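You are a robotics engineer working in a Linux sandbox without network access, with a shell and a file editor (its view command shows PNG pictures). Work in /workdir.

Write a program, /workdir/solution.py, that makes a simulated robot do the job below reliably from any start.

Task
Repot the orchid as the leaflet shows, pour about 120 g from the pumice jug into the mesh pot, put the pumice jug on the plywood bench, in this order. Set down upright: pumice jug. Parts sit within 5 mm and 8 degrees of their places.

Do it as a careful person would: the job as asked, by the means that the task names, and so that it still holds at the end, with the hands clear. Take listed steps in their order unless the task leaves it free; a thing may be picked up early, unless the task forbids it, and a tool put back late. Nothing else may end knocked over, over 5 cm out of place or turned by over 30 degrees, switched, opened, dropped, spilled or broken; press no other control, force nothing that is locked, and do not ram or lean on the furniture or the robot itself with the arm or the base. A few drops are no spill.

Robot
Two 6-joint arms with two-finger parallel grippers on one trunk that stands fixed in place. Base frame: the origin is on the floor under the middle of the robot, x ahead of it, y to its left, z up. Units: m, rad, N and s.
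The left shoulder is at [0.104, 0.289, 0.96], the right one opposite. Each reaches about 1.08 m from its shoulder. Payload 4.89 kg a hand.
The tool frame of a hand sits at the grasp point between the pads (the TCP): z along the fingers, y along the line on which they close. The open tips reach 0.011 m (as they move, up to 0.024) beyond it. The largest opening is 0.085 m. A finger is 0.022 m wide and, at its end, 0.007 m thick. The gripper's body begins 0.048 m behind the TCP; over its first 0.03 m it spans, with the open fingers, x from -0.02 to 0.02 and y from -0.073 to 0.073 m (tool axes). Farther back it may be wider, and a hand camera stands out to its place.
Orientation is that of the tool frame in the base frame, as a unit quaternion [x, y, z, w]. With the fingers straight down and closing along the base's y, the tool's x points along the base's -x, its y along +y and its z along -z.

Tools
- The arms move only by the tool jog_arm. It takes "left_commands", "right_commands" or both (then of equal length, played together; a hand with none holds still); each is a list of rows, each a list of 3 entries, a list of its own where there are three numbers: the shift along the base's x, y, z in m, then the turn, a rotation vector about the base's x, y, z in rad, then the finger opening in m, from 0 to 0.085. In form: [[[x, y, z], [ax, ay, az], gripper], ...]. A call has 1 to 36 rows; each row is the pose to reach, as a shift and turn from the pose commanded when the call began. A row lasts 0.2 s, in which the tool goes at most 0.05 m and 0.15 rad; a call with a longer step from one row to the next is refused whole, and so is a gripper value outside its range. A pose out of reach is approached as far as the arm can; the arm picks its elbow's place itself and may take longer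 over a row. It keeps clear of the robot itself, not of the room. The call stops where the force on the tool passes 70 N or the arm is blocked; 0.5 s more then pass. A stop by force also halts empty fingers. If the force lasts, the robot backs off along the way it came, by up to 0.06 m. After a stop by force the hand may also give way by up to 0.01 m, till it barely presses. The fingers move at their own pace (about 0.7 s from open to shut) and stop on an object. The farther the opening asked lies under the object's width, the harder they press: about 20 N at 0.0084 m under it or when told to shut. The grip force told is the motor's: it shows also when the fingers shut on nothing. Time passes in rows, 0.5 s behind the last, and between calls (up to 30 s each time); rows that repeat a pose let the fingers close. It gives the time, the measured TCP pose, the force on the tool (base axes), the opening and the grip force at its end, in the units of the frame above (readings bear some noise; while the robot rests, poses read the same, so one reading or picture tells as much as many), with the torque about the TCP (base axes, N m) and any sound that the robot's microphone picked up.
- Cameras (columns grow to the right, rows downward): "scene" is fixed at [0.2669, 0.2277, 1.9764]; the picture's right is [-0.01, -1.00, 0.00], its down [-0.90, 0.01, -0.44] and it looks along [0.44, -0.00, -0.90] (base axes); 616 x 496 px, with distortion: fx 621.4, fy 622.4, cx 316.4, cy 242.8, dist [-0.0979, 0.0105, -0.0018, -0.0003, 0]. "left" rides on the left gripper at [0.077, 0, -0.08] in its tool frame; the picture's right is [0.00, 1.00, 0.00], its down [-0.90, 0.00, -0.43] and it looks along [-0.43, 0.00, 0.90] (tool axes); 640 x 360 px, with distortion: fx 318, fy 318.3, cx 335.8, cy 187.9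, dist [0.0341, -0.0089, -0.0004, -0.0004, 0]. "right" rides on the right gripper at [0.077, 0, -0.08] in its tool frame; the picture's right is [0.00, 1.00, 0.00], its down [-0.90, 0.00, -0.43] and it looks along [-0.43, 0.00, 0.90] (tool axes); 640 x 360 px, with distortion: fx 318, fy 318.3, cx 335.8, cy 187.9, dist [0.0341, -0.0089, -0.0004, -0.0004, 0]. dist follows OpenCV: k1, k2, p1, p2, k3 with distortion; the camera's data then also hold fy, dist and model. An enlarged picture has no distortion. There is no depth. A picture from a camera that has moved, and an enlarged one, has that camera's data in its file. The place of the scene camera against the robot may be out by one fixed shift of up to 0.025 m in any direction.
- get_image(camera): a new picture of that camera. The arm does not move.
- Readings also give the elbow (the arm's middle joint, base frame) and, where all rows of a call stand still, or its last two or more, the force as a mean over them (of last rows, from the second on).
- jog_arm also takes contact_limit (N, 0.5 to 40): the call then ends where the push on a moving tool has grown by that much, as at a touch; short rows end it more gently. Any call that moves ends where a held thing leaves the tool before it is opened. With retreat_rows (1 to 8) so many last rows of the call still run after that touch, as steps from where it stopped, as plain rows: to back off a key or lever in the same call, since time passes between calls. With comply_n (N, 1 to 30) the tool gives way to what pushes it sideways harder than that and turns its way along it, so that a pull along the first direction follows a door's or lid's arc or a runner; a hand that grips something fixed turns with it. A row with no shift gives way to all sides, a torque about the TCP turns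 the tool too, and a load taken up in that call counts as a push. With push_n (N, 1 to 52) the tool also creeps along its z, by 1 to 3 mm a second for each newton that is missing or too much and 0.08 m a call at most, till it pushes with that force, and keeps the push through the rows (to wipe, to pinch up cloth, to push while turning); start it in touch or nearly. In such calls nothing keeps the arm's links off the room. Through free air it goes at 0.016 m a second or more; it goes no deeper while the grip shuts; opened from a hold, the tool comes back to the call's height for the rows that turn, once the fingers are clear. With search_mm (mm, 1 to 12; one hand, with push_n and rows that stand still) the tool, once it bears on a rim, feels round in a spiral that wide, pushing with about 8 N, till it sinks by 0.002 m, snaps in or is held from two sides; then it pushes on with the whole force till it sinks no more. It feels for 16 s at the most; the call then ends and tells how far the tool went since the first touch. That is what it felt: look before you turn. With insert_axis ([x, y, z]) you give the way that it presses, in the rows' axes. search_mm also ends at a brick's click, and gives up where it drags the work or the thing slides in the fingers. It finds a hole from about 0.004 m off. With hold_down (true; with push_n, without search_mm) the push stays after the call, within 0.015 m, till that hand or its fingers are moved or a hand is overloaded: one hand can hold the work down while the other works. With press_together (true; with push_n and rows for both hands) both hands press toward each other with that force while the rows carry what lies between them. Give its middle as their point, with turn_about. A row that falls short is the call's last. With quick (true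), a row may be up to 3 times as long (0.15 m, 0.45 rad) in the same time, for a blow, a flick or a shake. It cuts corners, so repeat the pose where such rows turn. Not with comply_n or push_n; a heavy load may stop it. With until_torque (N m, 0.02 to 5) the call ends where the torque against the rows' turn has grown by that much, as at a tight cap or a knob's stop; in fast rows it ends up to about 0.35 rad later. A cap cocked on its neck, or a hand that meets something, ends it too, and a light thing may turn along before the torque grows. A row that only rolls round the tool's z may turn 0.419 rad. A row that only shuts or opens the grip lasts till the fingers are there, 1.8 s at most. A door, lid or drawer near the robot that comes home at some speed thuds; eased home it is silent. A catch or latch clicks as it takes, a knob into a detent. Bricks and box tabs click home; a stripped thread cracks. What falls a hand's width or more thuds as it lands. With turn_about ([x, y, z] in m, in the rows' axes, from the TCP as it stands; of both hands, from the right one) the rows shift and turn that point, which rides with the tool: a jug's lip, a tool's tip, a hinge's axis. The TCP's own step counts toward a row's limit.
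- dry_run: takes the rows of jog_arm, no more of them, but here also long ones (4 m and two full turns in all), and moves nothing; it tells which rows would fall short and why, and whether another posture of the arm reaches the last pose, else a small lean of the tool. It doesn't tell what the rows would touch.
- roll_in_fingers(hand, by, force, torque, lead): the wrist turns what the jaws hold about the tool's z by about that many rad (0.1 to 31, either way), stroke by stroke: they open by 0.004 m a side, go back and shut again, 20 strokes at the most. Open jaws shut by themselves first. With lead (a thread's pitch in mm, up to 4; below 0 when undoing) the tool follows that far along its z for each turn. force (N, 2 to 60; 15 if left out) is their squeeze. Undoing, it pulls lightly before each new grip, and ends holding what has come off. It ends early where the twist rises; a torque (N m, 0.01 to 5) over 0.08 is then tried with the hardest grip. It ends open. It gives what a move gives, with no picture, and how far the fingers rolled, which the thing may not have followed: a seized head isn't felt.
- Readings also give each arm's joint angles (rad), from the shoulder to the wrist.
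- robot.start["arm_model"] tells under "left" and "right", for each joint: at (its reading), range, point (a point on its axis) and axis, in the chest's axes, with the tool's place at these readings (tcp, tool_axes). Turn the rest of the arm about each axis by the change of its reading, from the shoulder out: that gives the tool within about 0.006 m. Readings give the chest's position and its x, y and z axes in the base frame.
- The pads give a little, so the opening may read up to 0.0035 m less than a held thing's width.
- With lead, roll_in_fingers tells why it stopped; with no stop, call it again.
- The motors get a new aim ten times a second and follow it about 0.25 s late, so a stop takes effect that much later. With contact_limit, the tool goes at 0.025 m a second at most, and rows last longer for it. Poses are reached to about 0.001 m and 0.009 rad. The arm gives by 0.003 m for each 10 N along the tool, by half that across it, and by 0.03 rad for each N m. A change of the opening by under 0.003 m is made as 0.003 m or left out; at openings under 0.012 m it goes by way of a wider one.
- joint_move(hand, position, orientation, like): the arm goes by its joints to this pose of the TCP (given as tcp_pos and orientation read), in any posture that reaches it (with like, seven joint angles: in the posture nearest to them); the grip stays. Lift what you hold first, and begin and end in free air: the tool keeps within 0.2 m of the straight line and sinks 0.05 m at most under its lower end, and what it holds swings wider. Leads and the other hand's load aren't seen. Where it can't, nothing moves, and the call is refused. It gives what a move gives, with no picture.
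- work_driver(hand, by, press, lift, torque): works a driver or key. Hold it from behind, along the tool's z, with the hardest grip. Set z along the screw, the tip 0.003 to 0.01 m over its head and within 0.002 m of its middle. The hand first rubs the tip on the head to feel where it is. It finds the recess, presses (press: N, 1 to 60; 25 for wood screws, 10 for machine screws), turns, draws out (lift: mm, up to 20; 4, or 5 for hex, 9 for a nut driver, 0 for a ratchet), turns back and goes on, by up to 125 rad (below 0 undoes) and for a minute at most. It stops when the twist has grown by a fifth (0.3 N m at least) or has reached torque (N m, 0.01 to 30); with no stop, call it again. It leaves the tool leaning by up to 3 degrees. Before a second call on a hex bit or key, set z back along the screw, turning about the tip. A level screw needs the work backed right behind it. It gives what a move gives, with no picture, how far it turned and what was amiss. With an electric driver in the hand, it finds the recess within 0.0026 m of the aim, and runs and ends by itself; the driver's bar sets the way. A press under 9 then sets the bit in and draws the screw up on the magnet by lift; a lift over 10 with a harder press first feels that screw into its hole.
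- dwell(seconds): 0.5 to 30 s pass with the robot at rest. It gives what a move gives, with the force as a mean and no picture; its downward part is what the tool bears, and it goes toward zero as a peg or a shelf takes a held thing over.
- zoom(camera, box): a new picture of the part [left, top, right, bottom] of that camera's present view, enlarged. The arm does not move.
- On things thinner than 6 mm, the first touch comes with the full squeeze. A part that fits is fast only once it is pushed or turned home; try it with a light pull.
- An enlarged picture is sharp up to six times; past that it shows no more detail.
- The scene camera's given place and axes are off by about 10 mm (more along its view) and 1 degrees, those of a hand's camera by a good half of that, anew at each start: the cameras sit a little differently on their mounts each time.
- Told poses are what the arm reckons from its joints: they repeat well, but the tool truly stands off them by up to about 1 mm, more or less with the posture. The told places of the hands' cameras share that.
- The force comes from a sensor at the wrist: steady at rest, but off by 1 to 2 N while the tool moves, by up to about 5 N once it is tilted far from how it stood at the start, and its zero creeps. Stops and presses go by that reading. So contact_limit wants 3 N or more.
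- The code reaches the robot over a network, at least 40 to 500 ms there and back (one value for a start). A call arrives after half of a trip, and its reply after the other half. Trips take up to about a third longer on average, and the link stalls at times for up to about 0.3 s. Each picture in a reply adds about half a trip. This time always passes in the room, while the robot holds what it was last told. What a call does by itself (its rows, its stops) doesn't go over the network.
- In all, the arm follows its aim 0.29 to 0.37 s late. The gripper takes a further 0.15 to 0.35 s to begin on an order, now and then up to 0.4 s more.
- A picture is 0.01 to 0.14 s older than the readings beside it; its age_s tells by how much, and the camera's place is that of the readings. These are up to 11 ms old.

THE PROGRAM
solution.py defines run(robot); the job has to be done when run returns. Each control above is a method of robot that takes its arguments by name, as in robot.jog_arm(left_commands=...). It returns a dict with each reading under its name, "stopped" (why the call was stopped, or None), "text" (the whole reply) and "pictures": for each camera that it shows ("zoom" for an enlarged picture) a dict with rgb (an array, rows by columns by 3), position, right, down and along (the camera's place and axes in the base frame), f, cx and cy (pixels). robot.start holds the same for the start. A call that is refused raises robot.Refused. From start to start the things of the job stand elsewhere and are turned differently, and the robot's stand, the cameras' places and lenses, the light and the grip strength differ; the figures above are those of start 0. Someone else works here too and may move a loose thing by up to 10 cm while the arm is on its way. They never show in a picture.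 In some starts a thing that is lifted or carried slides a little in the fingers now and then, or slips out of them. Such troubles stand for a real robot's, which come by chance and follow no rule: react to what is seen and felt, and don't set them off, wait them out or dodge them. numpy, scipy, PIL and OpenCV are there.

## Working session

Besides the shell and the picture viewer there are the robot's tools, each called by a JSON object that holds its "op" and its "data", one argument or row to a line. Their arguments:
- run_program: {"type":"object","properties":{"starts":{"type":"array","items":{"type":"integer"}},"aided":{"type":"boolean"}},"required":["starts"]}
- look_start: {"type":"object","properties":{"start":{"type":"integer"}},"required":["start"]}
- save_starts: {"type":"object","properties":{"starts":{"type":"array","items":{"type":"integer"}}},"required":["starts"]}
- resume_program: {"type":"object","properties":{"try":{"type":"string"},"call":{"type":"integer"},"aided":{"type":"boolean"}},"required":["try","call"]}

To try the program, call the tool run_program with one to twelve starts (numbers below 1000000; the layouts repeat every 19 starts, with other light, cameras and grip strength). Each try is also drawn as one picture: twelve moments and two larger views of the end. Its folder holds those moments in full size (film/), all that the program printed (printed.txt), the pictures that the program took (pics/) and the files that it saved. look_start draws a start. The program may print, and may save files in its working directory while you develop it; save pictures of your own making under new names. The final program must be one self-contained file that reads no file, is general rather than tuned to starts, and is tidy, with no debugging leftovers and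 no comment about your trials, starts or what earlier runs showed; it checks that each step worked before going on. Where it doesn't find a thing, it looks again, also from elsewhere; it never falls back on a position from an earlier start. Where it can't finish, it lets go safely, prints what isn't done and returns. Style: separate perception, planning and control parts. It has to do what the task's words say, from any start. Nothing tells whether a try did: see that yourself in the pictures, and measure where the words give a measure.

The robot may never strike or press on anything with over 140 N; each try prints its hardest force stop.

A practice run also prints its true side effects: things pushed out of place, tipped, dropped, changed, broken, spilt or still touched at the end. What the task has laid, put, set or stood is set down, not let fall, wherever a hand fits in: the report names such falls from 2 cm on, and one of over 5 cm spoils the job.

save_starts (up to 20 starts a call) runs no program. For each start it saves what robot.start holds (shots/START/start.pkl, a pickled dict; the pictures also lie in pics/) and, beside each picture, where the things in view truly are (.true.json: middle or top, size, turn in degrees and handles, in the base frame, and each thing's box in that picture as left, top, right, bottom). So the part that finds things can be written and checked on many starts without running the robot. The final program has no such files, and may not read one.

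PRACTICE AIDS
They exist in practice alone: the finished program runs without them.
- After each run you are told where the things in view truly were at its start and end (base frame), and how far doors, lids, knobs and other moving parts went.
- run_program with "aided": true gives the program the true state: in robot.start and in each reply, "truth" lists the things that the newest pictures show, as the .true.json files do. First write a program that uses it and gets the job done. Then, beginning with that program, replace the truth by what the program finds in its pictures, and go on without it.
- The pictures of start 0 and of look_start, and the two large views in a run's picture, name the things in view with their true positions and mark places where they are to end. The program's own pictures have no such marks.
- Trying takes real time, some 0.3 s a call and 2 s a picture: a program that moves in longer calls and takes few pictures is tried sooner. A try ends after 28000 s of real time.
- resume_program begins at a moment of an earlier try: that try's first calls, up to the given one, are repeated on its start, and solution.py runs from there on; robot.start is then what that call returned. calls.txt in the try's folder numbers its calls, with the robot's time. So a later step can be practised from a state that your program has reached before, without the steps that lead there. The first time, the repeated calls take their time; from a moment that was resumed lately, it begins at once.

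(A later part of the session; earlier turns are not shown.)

```bash
cd /workdir; ls; ls src dev runs | head -100; cat build.sh; wc -l src/*
```

```text
build.sh
dev
mont.py
pics
runs
shots
solution.py
src
start0
dev:
aided.py
ba0.py
ba1.py
cal.pkl
dat.py
e1.py
e10.py
e11.py
e12.py
e13.py
e14.py
e15.py
e16.py
e2.py
e3.py
e4.py
e5.py
e6.py
e7.py
e8.py
e9.py
gauge0.py
lay.py
lib0.py
lib1.py
logs.py
meas.py
off.py
orch1.py
orch2.py
orch3.py
orch4.py
pt.py
resume.py
t1.py
t2.py
t_bench.py
t_cal.py
t_cov.py
t_dbg.py
t_hand.py
t_jug.py
t_kin.py
t_look.py
t_pg.py
t_plan.py
t_pour.py
t_seat.py
trace.py
vis0.py
world0.py
x1.py
x2.py
x_dry.py
x_pour.py

runs:
002_start0
003_start10
004_start10
005_start10
006_start10
007_start10
008_start9
009_start11
009_start16
009_start2
009_start3
009_start5
009_start7
009_start8
009_start9
010_start10
011_start10
012_start10
013_start10
014_start10
015_start10
016_start10
017_start10
018_start10
019_start10
020_start10
021_start10
022_start10
023_start0
023_start1
023_start12
023_start18
023_start2
023_start3
023_start4
023_start5
023_start6
023_start7
024_start3
025_start2
026_start2
027_start2
#!/bin/bash
cd /workdir; cat src/[a-f]_*.py > solution.py
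for f in "$@"; do grep -v "^from lay\|^sys.path" dev/$f.py >> solution.py; done
python3 -c "import ast;ast.parse(open('/workdir/solution.py').read())"
  140 src/a_geometry.py
  152 src/b_kit.py
  385 src/c_perception.py
  351 src/d_planning.py
   75 src/e_control.py
  376 src/f_job.py
 1479 total
```

```bash
cd /workdir; cat src/a_geometry.py src/b_kit.py
```

```text
"""Repot an orchid and top it up with pumice.

The left arm does the work; the right one lends its camera. Poses are 4x4 matrices in the base
frame, lengths are metres and angles degrees. A thing's frame lies in the middle of its foot.
The file has five parts: geometry and the kit, perception, planning, control, and the job.
"""
from collections import Counter
from contextlib import suppress
from dataclasses import dataclass, replace
from functools import cached_property, lru_cache, partial
from itertools import islice, product

import cv2
import numpy as np
from scipy.ndimage import map_coordinates
from scipy.optimize import least_squares
from scipy.spatial import cKDTree
from scipy.spatial.transform import Rotation

# ======================================================================================
# Geometry
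# ======================================================================================

X, Y, Z = np.eye(3)
DOWN = np.diag([-1.0, 1.0, -1.0, 1.0])
norm = np.linalg.norm
inv = np.linalg.inv


class Failed(Exception):
    """A step did not work out; the message says what was seen or felt."""


def toward(yaw):
    return np.array([np.cos(np.radians(yaw)), np.sin(np.radians(yaw)), 0.0])


def bearing(vector):
    return np.degrees(np.arctan2(vector[1], vector[0]))


def wrap(angle, period=360):
    return (angle + period / 2) % period - period / 2


def rigid(position=(0, 0, 0), rotvec=(0, 0, 0)):
    pose = np.eye(4)
    pose[:3, :3] = cv2.Rodrigues(np.array(rotvec, float))[0]
    pose[:3, 3] = position
    return pose


def rigids(changes):
    """Poses from rows of a shift and a rotation vector."""
    poses = np.tile(np.eye(4), (len(changes), 1, 1))
    poses[:, :3, :3] = Rotation.from_rotvec(changes[:, 3:]).as_matrix()
    poses[:, :3, 3] = changes[:, :3]
    return poses


def turn(axis, angle):
    return rigid(rotvec=np.radians(angle) * np.asarray(axis))


def at(position, yaw=0.0):
    return rigid(position, np.radians(yaw) * Z)


def spot(pose):
    return pose[..., :3, 3]


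def yaw_of(pose):
    return bearing(pose[:3, 0])


def tilt_of(pose):
    return np.degrees(np.arccos(np.clip(pose[2, 2], -1, 1)))


def rotvec(start, end):
    return Rotation.from_matrix(end[:3, :3] @ start[:3, :3].T).as_rotvec()


def apply(pose, points):
    return points @ np.swapaxes(pose[..., :3, :3], -1, -2) + (
        pose[..., None, :3, 3] if pose.ndim > 2 else pose[:3, 3])


def resample(poses, step, angle):
    """The path through the poses, without its first one, in pieces of at most step and angle."""
    out = []
    for start, end in zip(poses, poses[1:]):
        move, swing = spot(end) - spot(start), rotvec(start, end)
        count = max(1, int(np.ceil(max(norm(move) / step, np.degrees(norm(swing)) / angle))))
        for part in np.arange(1, count + 1) / count:
            pose = rigid(rotvec=swing * part) @ start
            pose[:3, 3] = spot(start) + move * part
            out.append(pose)
    return out


def line(start, end, step):
    start, end = np.array(start, float), np.array(end, float)
    return np.linspace(start, end, int(np.ceil(norm(end - start) / step)) + 1)


def circle(radius, height, count, middle=(0, 0)):
    angle = np.linspace(0, 2 * np.pi, count, endpoint=False)
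    return np.c_[middle[0] + radius * np.cos(angle), middle[1] + radius * np.sin(angle),
                 np.full(count, height)]


def dashes(points):
    """Short strokes, as pairs of points, along the line through the points."""
    middles = (points[1:] + points[:-1]) / 2
    return np.stack([middles, middles + np.diff(points, axis=0) / 100], 1)


def ring(radius, height, count, middle=(0, 0)):
    points = circle(radius, height, count, middle)
    return np.stack([points, points + (np.roll(points, -1, 0) - np.roll(points, 1, 0)) / 100], 1)


def chain(*corners, step=0.005):
    return np.vstack([dashes(line(a, b, step)) for a, b in zip(corners, corners[1:])])


def lathe(*profile, middle=(0, 0), step=0.003):
    """Points on the surface swept by a profile of (radius, height) corners."""
    return np.vstack([circle(r, z, 1 + int(2 * np.pi * r / step), middle)
                      for a, b in zip(profile, profile[1:]) for r, z in line(a, b, step)])


def block(low, high, step=0.003):
    """Points on the faces of a box."""
    axes = [line([a], [b], step)[:, 0] for a, b in zip(low, high)]
    grid = np.stack(np.meshgrid(*axes), -1).reshape(-1, 3)
    return grid[(np.isclose(grid, low) | np.isclose(grid, high)).any(1)]


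# ======================================================================================
# The kit: shapes of its parts, where they belong and how they can be held
# ======================================================================================

COVER_RIM, COVER_HEIGHT = 0.0745, 0.115
MESH_RIM, MESH_HEIGHT = 0.0662, 0.105
JUG_RIM, JUG_HEIGHT = 0.043, 0.125
HANDLE_CORNER = np.array([0.061, 0, 0.096])
GRAMS_TO_POUR = 120
CANE_TUBE = at(0.047 * X)
GAUGE_TUBE = at(0.045 * toward(-118))
TAG_SLOT = at(0.048 * toward(118), 118)
LEAF_FAN = ((0.075, -0.029, 0.029), (0.125, -0.030, 0.030), (0.160, -0.045, 0.042),
            (0.185, -0.074, 0.073), (0.235, -0.082, 0.078), (0.252, -0.086, -0.020))


@dataclass(frozen=True)
class Grasp:
    tool: np.ndarray      # the tool in the thing's frame
    back: np.ndarray      # from there to where the open hand is clear of the thing
    cost: float = 0.0


@dataclass(frozen=True, eq=False)
class Part:
    """A thing and one way to handle it; parts of the same name stand for the same thing."""
    name: str
    surface: np.ndarray
    grasps: tuple = ()
    period: int = 360           # it is the same after a turn by this much
    opening: float = 0.0        # fingers on the way in
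    squeeze: float = 0.0        # opening asked for when gripping
    release: float = 0.0        # fingers on the way out
    held: tuple = (0.0, 0.0)    # range of the opening read with the thing in the hand
    lift: float = 0.03          # way up that frees it where it first stands
    entry: float = 0.03         # way down into its place
    leans: tuple = ((0, 0),)    # how far it may lean at the foot and the top of those ways
    foot: float = 0.0           # height of its foot over the bench where it first stands
    slack: float = np.inf       # least slide in the fingers that the hand's camera can tell

    def __eq__(self, other):
        return self.name == other.name

    def __hash__(self):
        return hash(self.name)


def finger_tip(opening):
    """How far the finger tips reach beyond the TCP."""
    return np.sqrt(0.057 ** 2 - (opening / 2 - 0.005) ** 2) - 0.0328


def pinch(tips, yaw, lean, reach=0.024):
    """Tool with its finger tips at a point, closing across yaw and leaning toward it."""
    return at(tips, yaw) @ turn(Y, lean) @ DOWN @ at(-reach * Z)


def corner_pinch(corner, yaw, lean):
    """As pinch, placed by the pads' leading corner, which is the higher one."""
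    return pinch(corner, yaw, lean) @ at(-np.sign(lean) * 0.011 * X)


def rim_pinches(radius, height, slope, depth, azimuths):
    grasps = []
    for azimuth, side, lean in product(azimuths, (90, -90), (0, 15, -15, 30, -30, 45, -45, 55, -55)):
        wall = turn(Z, azimuth) @ at([radius, 0, height]) @ turn(Y, slope)
        tips = (0.008 * abs(np.sin(np.radians(lean))) - depth) * Z
        grasps.append(Grasp(wall @ pinch(tips, side, lean), wall[:3, 2] * 0.045, abs(lean) / 45))
    return tuple(grasps)


def orchid_surface():
    height, left, right = np.array(LEAF_FAN).T
    rows = [block((np.interp(z, height, left), -0.014, z), (np.interp(z, height, right), 0.02, z),
                  0.004) for z in np.arange(0.075, 0.253, 0.004)]
    return np.vstack(rows + [lathe((0.024, 0.006), (0.024, 0.075))])


def handle_surface():
    bends = ((0.042, 0, 0.103), (0.066, 0, 0.102), (0.0745, 0, 0.093), (0.0745, 0, 0.04),
             (0.04, 0, 0.025))
    core = np.vstack([line(a, b, 0.003) for a, b in zip(bends, bends[1:])])
    return np.vstack([core + 0.0055 * side for side in (X, -X, Y, -Y, Z, -Z)])


def along_tool(tool, way, cost=0.0):
    return Grasp(tool, -way * tool[:3, 2], cost)


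COVER = Part("cover pot", np.vstack([lathe((0.05, 0.008), (0.07, 0.115), (COVER_RIM, 0.115)),
                                     lathe((COVER_RIM, 0.115), (0.055, 0), step=0.005)]), period=15)
OLD_POT = Part("old pot", lathe((0.03, 0), (0.038, 0.07), (0.044, 0.072)))
HOLDER = Part("holder", block((-0.02, -0.075, 0), (0.02, 0.075, 0.035)))
RISER = Part(
    "riser", lathe((0.043, 0), (0.043, 0.02), (0.047, 0.02), (0.047, 0)),
    tuple(Grasp(pinch([0.025, 0, 0.01], 180, lean), 0.05 * Z, abs(lean - 15) / 20)
          for lean in (15, 10, 20)),
    period=60, opening=0.016, release=0.013, held=(0.0015, 0.0045), entry=0.12, slack=0.002)
MESH = Part(
    "mesh pot",
    np.vstack([lathe((0.045, 0), (0.06, 0.105), (MESH_RIM, 0.105), (0.063, 0.098), (0.047, 0))]
              + [lathe((r, 0.105), (r, 0.055), middle=spot(tube))
                 for tube, r in ((CANE_TUBE, 0.0073), (GAUGE_TUBE, 0.01), (TAG_SLOT, 0.01))]),
    rim_pinches(0.0597, MESH_HEIGHT, 9, 0.013, (45, 60, 75, 160, 180, 200, 285, 300, 315)),
    opening=0.024, release=0.016, held=(0.002, 0.007), entry=0.105, slack=0.001)
CONE = Part(
    "air cone", lathe((0.024, 0), (0.024, 0.004), (0.0115, 0.004), (0.0115, 0.035), (0.004, 0.048)),
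    tuple(along_tool(pinch(0.027 * Z, 0, lean, 0.023), 0.06, abs(lean) / 30)
          for lean in (0, 20, -20, 40, -40)),
    period=15, opening=0.04, squeeze=0.012, release=0.027, held=(0.018, 0.026), entry=0.115, slack=0.003)
ORCHID = Part(
    "orchid", orchid_surface(),
    tuple(Grasp(at([0.015, 0, 0.2], yaw) @ DOWN, 0.08 * Z) for yaw in (0, 180)),
    opening=0.08, squeeze=0.016, release=0.045, held=(0.022, 0.032), lift=0.085, entry=0.11,
    leans=((0, 0), (0, 5), (0, 9), (2, 11), (4, 13), (6, 15)), foot=0.004, slack=0.009)
CANE = Part(
    "cane", lathe((0.0035, 0), (0.0035, 0.2), (0, 0.2)),
    tuple(Grasp(pinch([-0.006 * np.sin(np.radians(lean)), 0, 0.175], 0, lean), 0.045 * Z,
                abs(lean) / 30) for lean in (0, 10, 20, 30, -10, -20, -30)),
    period=15, opening=0.03, release=0.016, held=(0.004, 0.009), lift=0.045, entry=0.06, foot=0.006)
GAUGE = Part(
    "gauge", lathe((0.006, 0), (0.006, 0.091), (0, 0.091)),
    tuple(along_tool(corner_pinch([-0.006 * np.sign(lean), 0, 0.076], 0, lean), 0.045,
                     abs(abs(lean) - 25) / 30) for lean in (25, 35, -25, -35)),
    period=15, opening=0.03, squeeze=0.004, release=0.02, held=(0.009, 0.014), lift=0.045, entry=0.06,
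    foot=0.006)
TAG = Part(
    "name tag", block((-0.001, -0.009, 0), (0.001, 0.009, 0.09), 0.002),
    tuple(along_tool(corner_pinch(0.077 * Z - 0.002 * Y, side * 90, side * lean), 0.04,
                     abs(lean - 35) / 30) for side in (1, -1) for lean in (25, 35, 45, 55)),
    opening=0.018, release=0.01, held=(0.0008, 0.0035), lift=0.045, entry=0.05, foot=0.006)
JUG = Part(
    "pumice jug",
    np.vstack([lathe((0.039, 0), (JUG_RIM, 0.125), (0.039, 0.125), (0.037, 0.09), (0, 0.09)),
               handle_surface()]),
    rim_pinches(0.0405, JUG_HEIGHT, 1, 0.021, range(45, 316, 45)),
    opening=0.025, release=0.02, held=(0.002, 0.009), lift=0.02, entry=0.02)
JUG_BY_HANDLE = Part(
    "pumice jug", JUG.surface,
    tuple(along_tool(at(HANDLE_CORNER, 180) @ turn(Y, dip - 90) @ DOWN @ at(-0.011 * Z), 0.045)
          for dip in (20, 15, 10, 5, 0)),
    opening=0.04, release=0.04, held=(0.008, 0.013), slack=0.011)

# The leaflet's steps: each part, what it goes into, and its place in the frame of that.
SEATS = {RISER: (COVER, at(0.008 * Z, 90)),
         MESH: (COVER, at(0.028 * Z)),
         CONE: (MESH, at(0.004 * Z, -62)),
         ORCHID: (MESH, at(0.004 * Z, -90)),
         CANE: (MESH, CANE_TUBE @ at(0.064 * Z)),
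         GAUGE: (MESH, GAUGE_TUBE @ at(0.064 * Z)),
         TAG: (MESH, TAG_SLOT @ at(0.074 * Z))}
```

```bash
cd /workdir; cat src/c_perception.py
```

```text
# ======================================================================================
# Perception
# ======================================================================================

@dataclass(frozen=True)
class Looks:
    marks: tuple                  # rows of a colour, whether it shows there (1 or -1), and points
    sides: tuple = ()             # further marks, which move when the thing is turned
    edges: np.ndarray = None      # sharp edges, as dashes
    shaft: tuple = ()             # a round body: radius and height at its lower and upper end
    wobble: float = 0.0           # how far it may lean where it stands
    hidden: float = -1.0          # height up to which it stands in a hole
    enough: float = 0.55          # support with which it counts as seen


def slot_edges(across, along):
    corners = np.array([(across, along, 0), (-across, along, 0), (-across, -along, 0), (across, -along, 0)])
    return chain(*apply(TAG_SLOT @ at(MESH_HEIGHT * Z), corners[[0, 1, 2, 3, 0]]))


def disc(radius, height):
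    return np.vstack([circle(radius, height, 10), circle(radius / 2, height, 5)])


def leaf_margins():
    """Both margins of the orchid's outer leaves, each given by its tip and three bends a side in mm."""
    leaves = np.array([
        ((-94, 23, 254), (-56, 23, 228), (-36, 19, 194), (-24, 11, 147), (-69, 7, 241), (-45, 0, 206), (-22, 0, 135)),
        ((-73, -5, 187), (-50, 5, 174), (-38, 5, 160), (-32, 5, 140), (-59, -10, 179), (-44, -11, 163), (-29, -10, 129)),
        ((81, 7, 235), (59, 12, 209), (45, 14, 188), (29, 11, 146), (53, 3, 226), (33, -1, 197), (21, 0, 147)),
        ((73, -6, 186), (58, 2, 177), (44, 6, 162), (32, 7, 133), (51, -10, 177), (43, -7, 163), (34, -4, 134))])
    curve = np.vander(np.linspace(0.1, 3, 14), 4) @ inv(np.vander(range(4)))
    return curve @ leaves[:, [[0, 1, 2, 3], [0, 4, 5, 6]]] / 1000


LOOKS = {
    COVER: Looks((("blue", 1, disc(0.064, 0.115)), ("blue", -1, circle(0.086, 0.115, 12))),
                 edges=ring(COVER_RIM, COVER_HEIGHT, 80)),
    RISER: Looks(
        (("grey", 1, np.vstack([circle(0.045, 0.02, 18), circle(0.003, 0.02, 6)])),
         ("wood", 1, np.vstack([circle(0.06, 0.02, 12), circle(0.03, 0.02, 13)]))),
        edges=np.vstack([ring(0.047, 0.02, 36), ring(0.043, 0.02, 36), ring(0.047, 0, 24)] + [
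            apply(turn(Z, spoke), chain((0.012, y, 0.02), (0.04, y, 0.02), step=0.007))
            for spoke in range(0, 360, 60) for y in (0.0015, -0.0015)])),
    MESH: Looks(
        (("dark", 1, disc(0.052, 0.105)), ("dark", -1, circle(0.078, 0.105, 14)),
         ("blue", -1, disc(0.05, 0.105))),
        edges=np.vstack([ring(MESH_RIM, 0.105, 44), ring(0.0604, 0.105, 28),
                         slot_edges(0.0045, 0.0135), slot_edges(0.0025, 0.011)]
                        + [ring(radius, 0.105, 12, spot(CANE_TUBE)) for radius in (0.0073, 0.0048)]
                        + [ring(radius, 0.105, 12, spot(GAUGE_TUBE)) for radius in (0.0098, 0.0075)])),
    CONE: Looks((("green", 1, np.vstack([disc(0.02, 0.004), line(0.01 * Z, 0.046 * Z, 0.007)])),
                 ("green", -1, circle(0.031, 0, 14))),
                edges=np.vstack([ring(0.024, 0.0035, 40), ring(0.005, 0.048, 16)])),
    ORCHID: Looks((("green", 1, line(0.085 * Z, 0.2 * Z, 0.01)),),
                  (("green", 1, leaf_margins().mean(1)[:, 2::2].reshape(-1, 3)),),
                  np.vstack([dashes(margin) for leaf in leaf_margins() for margin in leaf]), wobble=2),
    CANE: Looks((("green", 1, line(0.04 * Z, 0.197 * Z, 0.008)),
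                 ("green", -1, np.vstack([circle(0.018, z, 6) for z in (0.06, 0.12, 0.18)]))),
                edges=np.vstack([ring(0.0035, z, 10) for z in (0, 0.2)]), shaft=((0.0035, 0), (0.0035, 0.2)),
                wobble=2, hidden=0.035, enough=0.72),
    GAUGE: Looks((("wood", -1, line(0.035 * Z, 0.075 * Z, 0.004)),),
                 edges=np.vstack([ring(0.006, z, 10) for z in (0, 0.066, 0.075, 0.084)]),
                 shaft=((0.006, 0), (0.006, 0.085)), wobble=1.5, hidden=0.03),
    TAG: Looks((("yellow", 1, line(0.04 * Z, 0.087 * Z, 0.004)),),
               (("yellow", 1, np.vstack([line((0, y, 0.04), (0, y, 0.087), 0.008) for y in (-0.007, 0.007)])),),
               chain((0, -0.009, 0), (0, -0.009, 0.09), (0, 0.009, 0.09), (0, 0.009, 0), (0, -0.009, 0),
                     step=0.003), wobble=1.5, hidden=0.032, enough=0.68),
    JUG: Looks(
        (("grey", 1, np.vstack([disc(0.03, 0.03), disc(0.03, 0.06)])),
         ("grey", -1, np.vstack([circle(0.06, 0, 14), circle(0.055, 0.125, 14)]))),
        (("grey", 1, line((0.05, 0, 0.103), (0.072, 0, 0.098), 0.004)),
         ("grey", -1, np.array([(0.07, -0.02, 0.1), (0.07, 0.02, 0.1), (0.088, -0.012, 0.1), (0.088, 0.012, 0.1)]))),
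        np.vstack([ring(JUG_RIM, JUG_HEIGHT, 40), ring(0.04, JUG_HEIGHT, 40), ring(0.039, 0, 24)] + [
            chain((0.047, y, 0.103), (0.066, y, 0.102), (0.073, y, 0.097), step=0.004)
            for y in (-0.0055, 0.0055)]), ((0.039, 0.002), (0.0425, 0.12))),
}


def finger_corners(tool, opening):
    """The corners of four convex pieces that cover the fingers."""
    pad = ((-0.001, 0.001), (0.008, 0.001), (0.015, -0.02), (0.015, -0.04), (-0.001, -0.04))
    link = ((-0.001, -0.036), (0.022, -0.034), (0.036, -0.05), (0.036, -0.06), (-0.01, -0.06))
    return [apply(tool, np.array([(x, side * (opening / 2 + y), finger_tip(opening) + z)
                                  for x in (-width, width) for y, z in piece]))
            for side in (1, -1) for piece, width in ((pad, 0.012), (link, 0.018))]


def plays(spread=0.0, rise=0.0, tilt=0.0, yaw=0.0):
    """How far a pose may be off: its shift and turn along and about the three axes."""
    return np.array([spread, spread, rise, *np.radians([tilt, tilt, yaw])])


class Camera:
    """What is learnt about a camera: the error of its mount, and the colour that wood has in it."""

    def __init__(self):
        self.mount, self.wood = np.eye(4), np.log([190.0, 162.0, 125.0])


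class View:
    """A picture, with the corners of the fingers that may show in it."""

    def __init__(self, picture, camera, fingers=()):
        self.camera, self.fingers, self.maps = camera, fingers, {}
        self.light = np.log(np.float32(picture["rgb"]) + 8)
        self.size = np.array(self.light.shape[1::-1])
        self.told = rigid(picture["position"], Rotation.from_matrix(
            np.column_stack([picture[axis] for axis in ("right", "down", "along")])).as_rotvec())
        self.focal = np.array([picture["f"], picture.get("fy", picture["f"])])
        self.centre = np.array([picture["cx"], picture["cy"]])
        self.lens = picture.get("dist", np.zeros(5))

    @property
    def pose(self):
        return self.told @ self.camera.mount

    def project(self, points):
        pose = self.pose
        local = (points - spot(pose)) @ pose[:3, :3]
        x, y = np.moveaxis(np.clip(local[..., :2] / np.maximum(local[..., 2:], 1e-3), -1.5, 1.5), -1, 0)
        k1, k2, p1, p2, _ = self.lens
        r2 = x * x + y * y
        gain = 1 + r2 * (k1 + r2 * k2) + 2 * (p1 * y + p2 * x)
        return np.stack([x * gain + p2 * r2, y * gain + p1 * r2], -1) * self.focal + self.centre

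    def scale(self, points):
        """Pixels to the metre at the points."""
        return self.focal[0] / np.maximum(apply(inv(self.pose), points)[..., 2], 0.02)

    @cached_property
    def clear(self):
        """One where the picture shows something other than the fingers."""
        mask = np.pad(np.ones(self.size[::-1] - 6, np.float32), 3)
        for corners in self.fingers:
            cv2.fillConvexPoly(mask, cv2.convexHull(np.int32(self.project(corners))), 0)
        return mask

    def colour(self, name, blur):
        """From 1 where the picture has that colour to -1 where it has not."""
        if (name, blur) not in self.maps:
            red, green, blue = cv2.split(cv2.GaussianBlur(self.light, (0, 0), 0.7) - np.float32(self.camera.wood))
            warm, verdant, bright = red - blue, green - red, (red + green + blue) / 3
            margins = {"wood": (warm + 0.11, 0.4 - warm, 0.08 - verdant, verdant + 0.15, bright + 1.2),
                       "grey": (-0.15 - warm, warm + 0.45, 0.2 - verdant, (bright + 0.9) / 4),
                       "dark": ((-0.5 - bright) / 4,),
                       "blue": (-0.6 - warm, blue - green - 0.3),
                       "green": (verdant - 0.19, green - blue + 0.08),
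                       "yellow": (green - blue - 0.45, 0.12 - verdant, verdant + 0.2)}[name]
            shown = np.clip(np.min(margins, 0) / 0.04, -1, 1) * self.clear
            self.maps[name, blur] = cv2.GaussianBlur(shown, (0, 0), blur)
        return self.maps[name, blur]

    def grain(self, blur):
        """The direction across edges as a complex number of twice its angle, near 1 for clear ones."""
        if blur not in self.maps:
            smooth = cv2.GaussianBlur(self.light, (0, 0), max(0.7, blur / 2))
            slope = cv2.Sobel(smooth, cv2.CV_32F, 1, 0) + 1j * cv2.Sobel(smooth, cv2.CV_32F, 0, 1)
            grain = (slope ** 2).sum(-1)
            grain *= self.clear / (np.sqrt(abs(grain)) + 1e-6) / (np.sqrt(abs(grain)) + 0.4 / blur ** 0.5)
            self.maps[blur] = cv2.GaussianBlur(grain.real, (0, 0), blur) + 1j * cv2.GaussianBlur(grain.imag, (0, 0), blur)
        return self.maps[blur]

    def trace(self, strokes, reach):
        """Where the picture's edges pass the strokes: pixels, their normals, and which were found."""
        start, end = np.moveaxis(self.project(strokes), 1, 0)
        along = (end - start) / np.maximum(norm(end - start, axis=1, keepdims=True), 1e-9)
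        across = along[:, ::-1] * [1, -1]
        reach = max(1.5, reach * np.median(self.scale(strokes[:, 0])))
        ways = np.arange(-reach - 1, reach + 1.1, 0.5)
        pixels = (start + ways[:, None, None] * across) + np.arange(-2, 3)[:, None, None, None] * along
        smooth = cv2.GaussianBlur(self.light, (0, 0), 0.7)
        profile = np.mean([cv2.remap(smooth, np.float32(band), None, cv2.INTER_CUBIC) for band in pixels], 0)
        step = norm(profile[2:] - profile[:-2], axis=-1)
        peak, each = step[1:-1].argmax(0) + 1, np.arange(len(strokes))
        before, top, after = step[peak - 1, each], step[peak, each], step[peak + 1, each]
        way = ways[peak + 1] + 0.25 * (before - after) / np.minimum(before - 2 * top + after, -1e-6)
        found = (top > np.maximum(np.maximum(before, after), 0.03)) & (pick(self.clear, start) > 0.5)
        return start + way[:, None] * across, across, found


def pick(image, pixels):
    """The image's values at the pixels, and zero outside it."""
    return map_coordinates(image, [pixels[..., 1], pixels[..., 0]], order=1)


def outline(looks, poses, view):
    """The edges that a thing at each of the poses shows to a view, as strokes in the base frame."""
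    shapes = [(poses, looks.edges)]
    if looks.shaft:
        low, high = (radius * X + height * Z for radius, height in looks.shaft)
        x, y, _ = apply(inv(poses), spot(view.pose))[:, 0].T
        for side in (1, -1):
            flank = np.arctan2(y, x) + side * np.arccos(np.minimum(1, low[0] / np.hypot(x, y)))
            shapes.append((poses @ rigids(np.outer(flank, np.r_[0, 0, 0, Z])), chain(low, high, step=norm(high - low) / 20)))
    return np.hstack([apply(frames[:, None], strokes[strokes[:, 0, 2] > looks.hidden]) for frames, strokes in shapes])


def blur_for(view, pose, width):
    """A width at the thing in pixels, in steps of half an octave so that the maps can be kept."""
    return float(2 ** (np.round(2 * np.log2(max(0.7, width * view.scale(spot(pose))))) / 2))


def colour_score(looks, views, poses, width):
    """How well the colours agree with a thing at each pose, from -1 to 1; the worst mark counts most."""
    scores = []
    for name, sign, points in looks.marks + looks.sides:
        agreed, shown = 0, 0.5
        for view in views:
            pixels = view.project(apply(poses, points))
            agreed += sign * pick(view.colour(name, blur_for(view, poses[len(poses) // 2], width)), pixels).mean(-1)
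            shown += pick(view.clear, pixels).mean(-1)
        scores.append(agreed / shown)
    return (np.min(scores, 0) + np.mean(scores, 0)) / 2 if scores else np.zeros(len(poses))


def edge_score(looks, views, poses, width):
    """How well the pictures' edges agree with a thing at each pose, from -1 to 1."""
    scores = []
    for view in views:
        start, end = np.moveaxis(view.project(outline(looks, poses, view)), 2, 0)
        along = (end - start) @ [1, 1j] + 1e-9
        grain = pick(view.grain(blur_for(view, poses[0], width)), start)
        scores.append(-(grain * (along.conj() / abs(along)) ** 2).real.mean(-1))
    return np.mean(scores, 0)


def match(looks, views, poses, width):
    return colour_score(looks, views, poses, width) / 4 + edge_score(looks, views, poses, width)


def misses(view, strokes, traced):
    """How far the strokes lie from the edges that were traced for them, in units of the noise."""
    pixels, across, found = traced
    noise = np.maximum(0.4, 0.0004 * view.scale(strokes[:, 0]))
    return (np.sum((view.project(strokes[:, 0]) - pixels) * across, 1) / noise)[found]


def fit(looks, views, guess, play, pivot=np.eye(4)):
    """A thing's pose near the guess, and the share of its features that the views bear out.

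    The play counts in the frame of the pivot, which is given in the frame of the thing."""
    random = np.random.default_rng(0)
    posed = lambda changes: guess @ pivot @ rigids(changes * play) @ inv(pivot)
    best = np.zeros((1, 6))
    for shrink, width in ((1, 0.002), (0.5, 0.002), (0.3, 0.0014), (0.15, 0.001), (0.08, 0.0007), (0.04, 0.0007)):
        tries = np.vstack([best, random.choice(best, 500) + shrink * random.normal(size=(500, 6))])
        scores = match(looks, views, posed(tries), width) - 0.002 * np.sum(tries ** 2, 1)
        best = tries[np.argsort(-scores)[:20]]
    change = best[0]
    strokes = lambda change: [outline(looks, posed(change[None]), view)[0] for view in views]
    errors = lambda change: np.concatenate(list(map(misses, views, strokes(change), traces)))

    def costs(change):
        error = errors(change)
        return np.r_[np.sign(error) * np.sqrt(np.log1p(error ** 2) * 30 / max(len(error), 1)), change]

    for reach in (0.0012, 0.0008):
        traces = [view.trace(shape, reach) for view, shape in zip(views, strokes(change))]
        change = least_squares(costs, change, xtol=1e-3, ftol=1e-3).x
    shown = sum(pick(view.clear, view.project(shape[:, 0])).sum() for view, shape in zip(views, strokes(change)))
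    return posed(change[None])[0], np.sum(abs(errors(change)) < 1.5) / max(shown, 20)


def turned(poses, angles):
    return (poses[..., None, :, :] @ np.array([turn(Z, angle) for angle in angles])).reshape(-1, 4, 4)


def around(middle, radius, step=0.006):
    """A level grid of places to search."""
    ways = np.arange(-radius, radius + 0.001, min(step, radius / 4))
    return np.array([middle + (x, y, 0) for x in ways for y in ways])


def find(looks, period, views, places):
    """The likeliest pose of a thing that stands upright near one of the places, and its support."""
    poses = rigids(np.c_[places, 0 * places])
    for score, count in ((colour_score, 1200), (match, 120)):
        if len(poses) > count:
            poses = poses[np.argsort(-score(replace(looks, sides=()), views, poses, 0.003))[:count]]
    poses = turned(poses, range(0, period, 15))
    scores, found = match(looks, views, poses, 0.003), []
    for _ in range(4 if len(places) > 1000 else 2):
        pose = poses[scores.argmax()]
        scores[(norm(spot(poses) - spot(pose), axis=1) < 0.02) & (poses[:, :3, 0] @ pose[:3, 0] > 0)] = -1
        for spread in (0.005, 0.003):
            turns = turned(at([*spot(pose)[:2], places[0, 2]]), range(0, period, 2))
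            pose, support = fit(looks, views, turns[match(looks, views, turns, 0.0014).argmax()],
                                plays(spread, 0.001, looks.wobble, 3))
        found.append((match(looks, views, pose[None], 0.001)[0], pose, support))
    return max(found, key=lambda row: row[0])[1:]


def bare(part, **changes):
    """The looks of a thing away from the bench, where only its edges can be relied on."""
    return replace(LOOKS[part], marks=(), sides=(), **changes)


def held_pose(part, view, tool, held):
    """Where a thing sits in the tool frame: the pads let it slide and swing, but only along them."""
    up = held[:3, 2] * [1, 0, 1]
    pads = rigid(0.015 * Z, np.arctan2(up[0], up[2]) * Y)
    play = np.r_[0.0015, 0.0007, 0.004, np.radians([1, 2.5, 1])]
    pose, support = fit(bare(part, hidden=-1), [view], tool @ held, play, inv(held) @ pads)
    return inv(tool) @ pose, support


def calibrate(camera, sightings, places):
    """Corrects the camera's mount from views of things with a rim, and gives their better places."""
    parts = list(dict.fromkeys(part for part, _ in sightings))
    tops = {part: part.surface[:, 2].max() * Z for part in parts}
    for play in (plays(0.008, 0.009, yaw=3), plays(0.002, 0.002, yaw=2)):
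        seen = []
        for part, view in sightings:
            pose, support = fit(LOOKS[part], [view], places[part], play)
            if support > 0.45:
                seen.append((parts.index(part), view.told, apply(inv(view.pose) @ pose, tops[part])))

        def errors(values):
            mount, middles = rigid(values[:3], values[3:6]), values[6:].reshape(-1, 3)
            pairs = [(apply(inv(told @ mount), middles[k]), local) for k, told, local in seen]
            return np.r_[np.ravel([(*(a[:2] / a[2] - b[:2] / b[2]) / 0.001, (a[2] / b[2] - 1) / 0.01)
                                   for a, b in pairs]), (values - start) / 0.02]

        start = np.r_[np.zeros(6), np.ravel([apply(places[part], tops[part]) for part in parts])]
        values = least_squares(errors, start, loss="soft_l1", x_scale=0.001).x
        camera.mount = rigid(values[:3], values[3:6])
        places = {part: at(middle - tops[part], yaw_of(places[part]))
                  for part, middle in zip(parts, values[6:].reshape(-1, 3))}
    return places


def survey_bench(views, height, places):
    """The bench's front edge, left edge and top, and points on whatever else may stand on it."""
    xs, ys, zs = np.arange(0.3, 1.3, 0.012), np.arange(-0.5, 0.8, 0.012), height + np.arange(0, 0.26, 0.012)
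    cells = np.stack(np.meshgrid(xs, ys, zs, indexing="ij"), -1)
    wood, explained = np.zeros((2, *cells.shape[:3]), bool)
    for view in views:
        pixels, eye = view.project(cells), spot(view.pose)
        depth = np.zeros(view.size[::-1], np.float32)
        for part, pose in places.items():
            points = apply(pose, part.surface)
            shape = cv2.fillConvexPoly(0 * depth, cv2.convexHull(np.int32(view.project(points))),
                                       norm(points - eye, axis=1).max() + 0.01)
            depth = np.maximum(depth, cv2.dilate(shape, np.ones((9, 9))))
        wood |= pick(view.colour("wood", 1.0), pixels) > 0.3
        explained |= pick(depth, pixels) > norm(cells - eye, axis=-1)
    top = cv2.morphologyEx(np.uint8(wood[..., 0]), cv2.MORPH_OPEN, np.ones((3, 3))) > 0
    front = np.percentile(xs[top.argmax(0)][top.any(0)], 30)
    left = np.percentile(ys[::-1][top[:, ::-1].argmax(1)][top.any(1)], 70)
    solid = np.logical_and.accumulate(~wood & ~explained, axis=2)
    solid &= (cells[..., 0] > front + 0.02) & (cells[..., 1] < left - 0.02)
    return np.array([front, left, height]), cells[solid]


def wood_colour(views):
    return np.median(np.vstack([view.light[view.colour("wood", 1.0) > 0.5] for view in views]), 0)


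def pumice_level(views, jugs):
    """The mean height of the pumice in the jug, from views into it while it leans different ways.

    The views may be out by some centimetres, so each is set right by the jug's rim."""
    rim = Looks((), edges=np.vstack([ring(JUG_RIM, JUG_HEIGHT, 60), ring(0.04, JUG_HEIGHT, 60)]))
    shifts = np.array([at(place) for place in around(np.zeros(3), 0.045, 0.003)])
    shift = shifts[sum(edge_score(rim, [view], shifts @ jug, 0.002) for view, jug in zip(views, jugs)).argmax()]
    across = np.arange(-0.033, 0.0331, 0.0006)
    heights = np.arange(0.005, JUG_HEIGHT, 0.001)
    cells = np.stack(np.meshgrid(across, across, heights), -1)
    layers = []
    for view, jug in zip(views, jugs):
        pose, support = fit(rim, [view], shift @ jug, plays(0.002, 0.015))
        log("  rim", (spot(pose) - spot(jug)) * 1000, round(support, 2))
        if support < 0.4:
            raise Failed("the jug's rim is not to be seen")
        light = view.light.mean(-1)
        layers.append(pick(cv2.GaussianBlur(light, (0, 0), 0.8) - cv2.GaussianBlur(light, (0, 0), 6),
                           view.project(apply(pose, cells))))
    pooled = lambda values: cv2.GaussianBlur(values, (0, 0), 4)
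    mismatch = pooled(np.var(layers, 0)) / (pooled(np.mean(np.square(layers), 0)) + 1e-4)
    inside = norm(cells[:, :, 0, :2], axis=-1) < 0.03
    found = np.sort(heights[mismatch.argmin(-1)][inside])
    return found[len(found) // 10:-len(found) // 10].mean()
```

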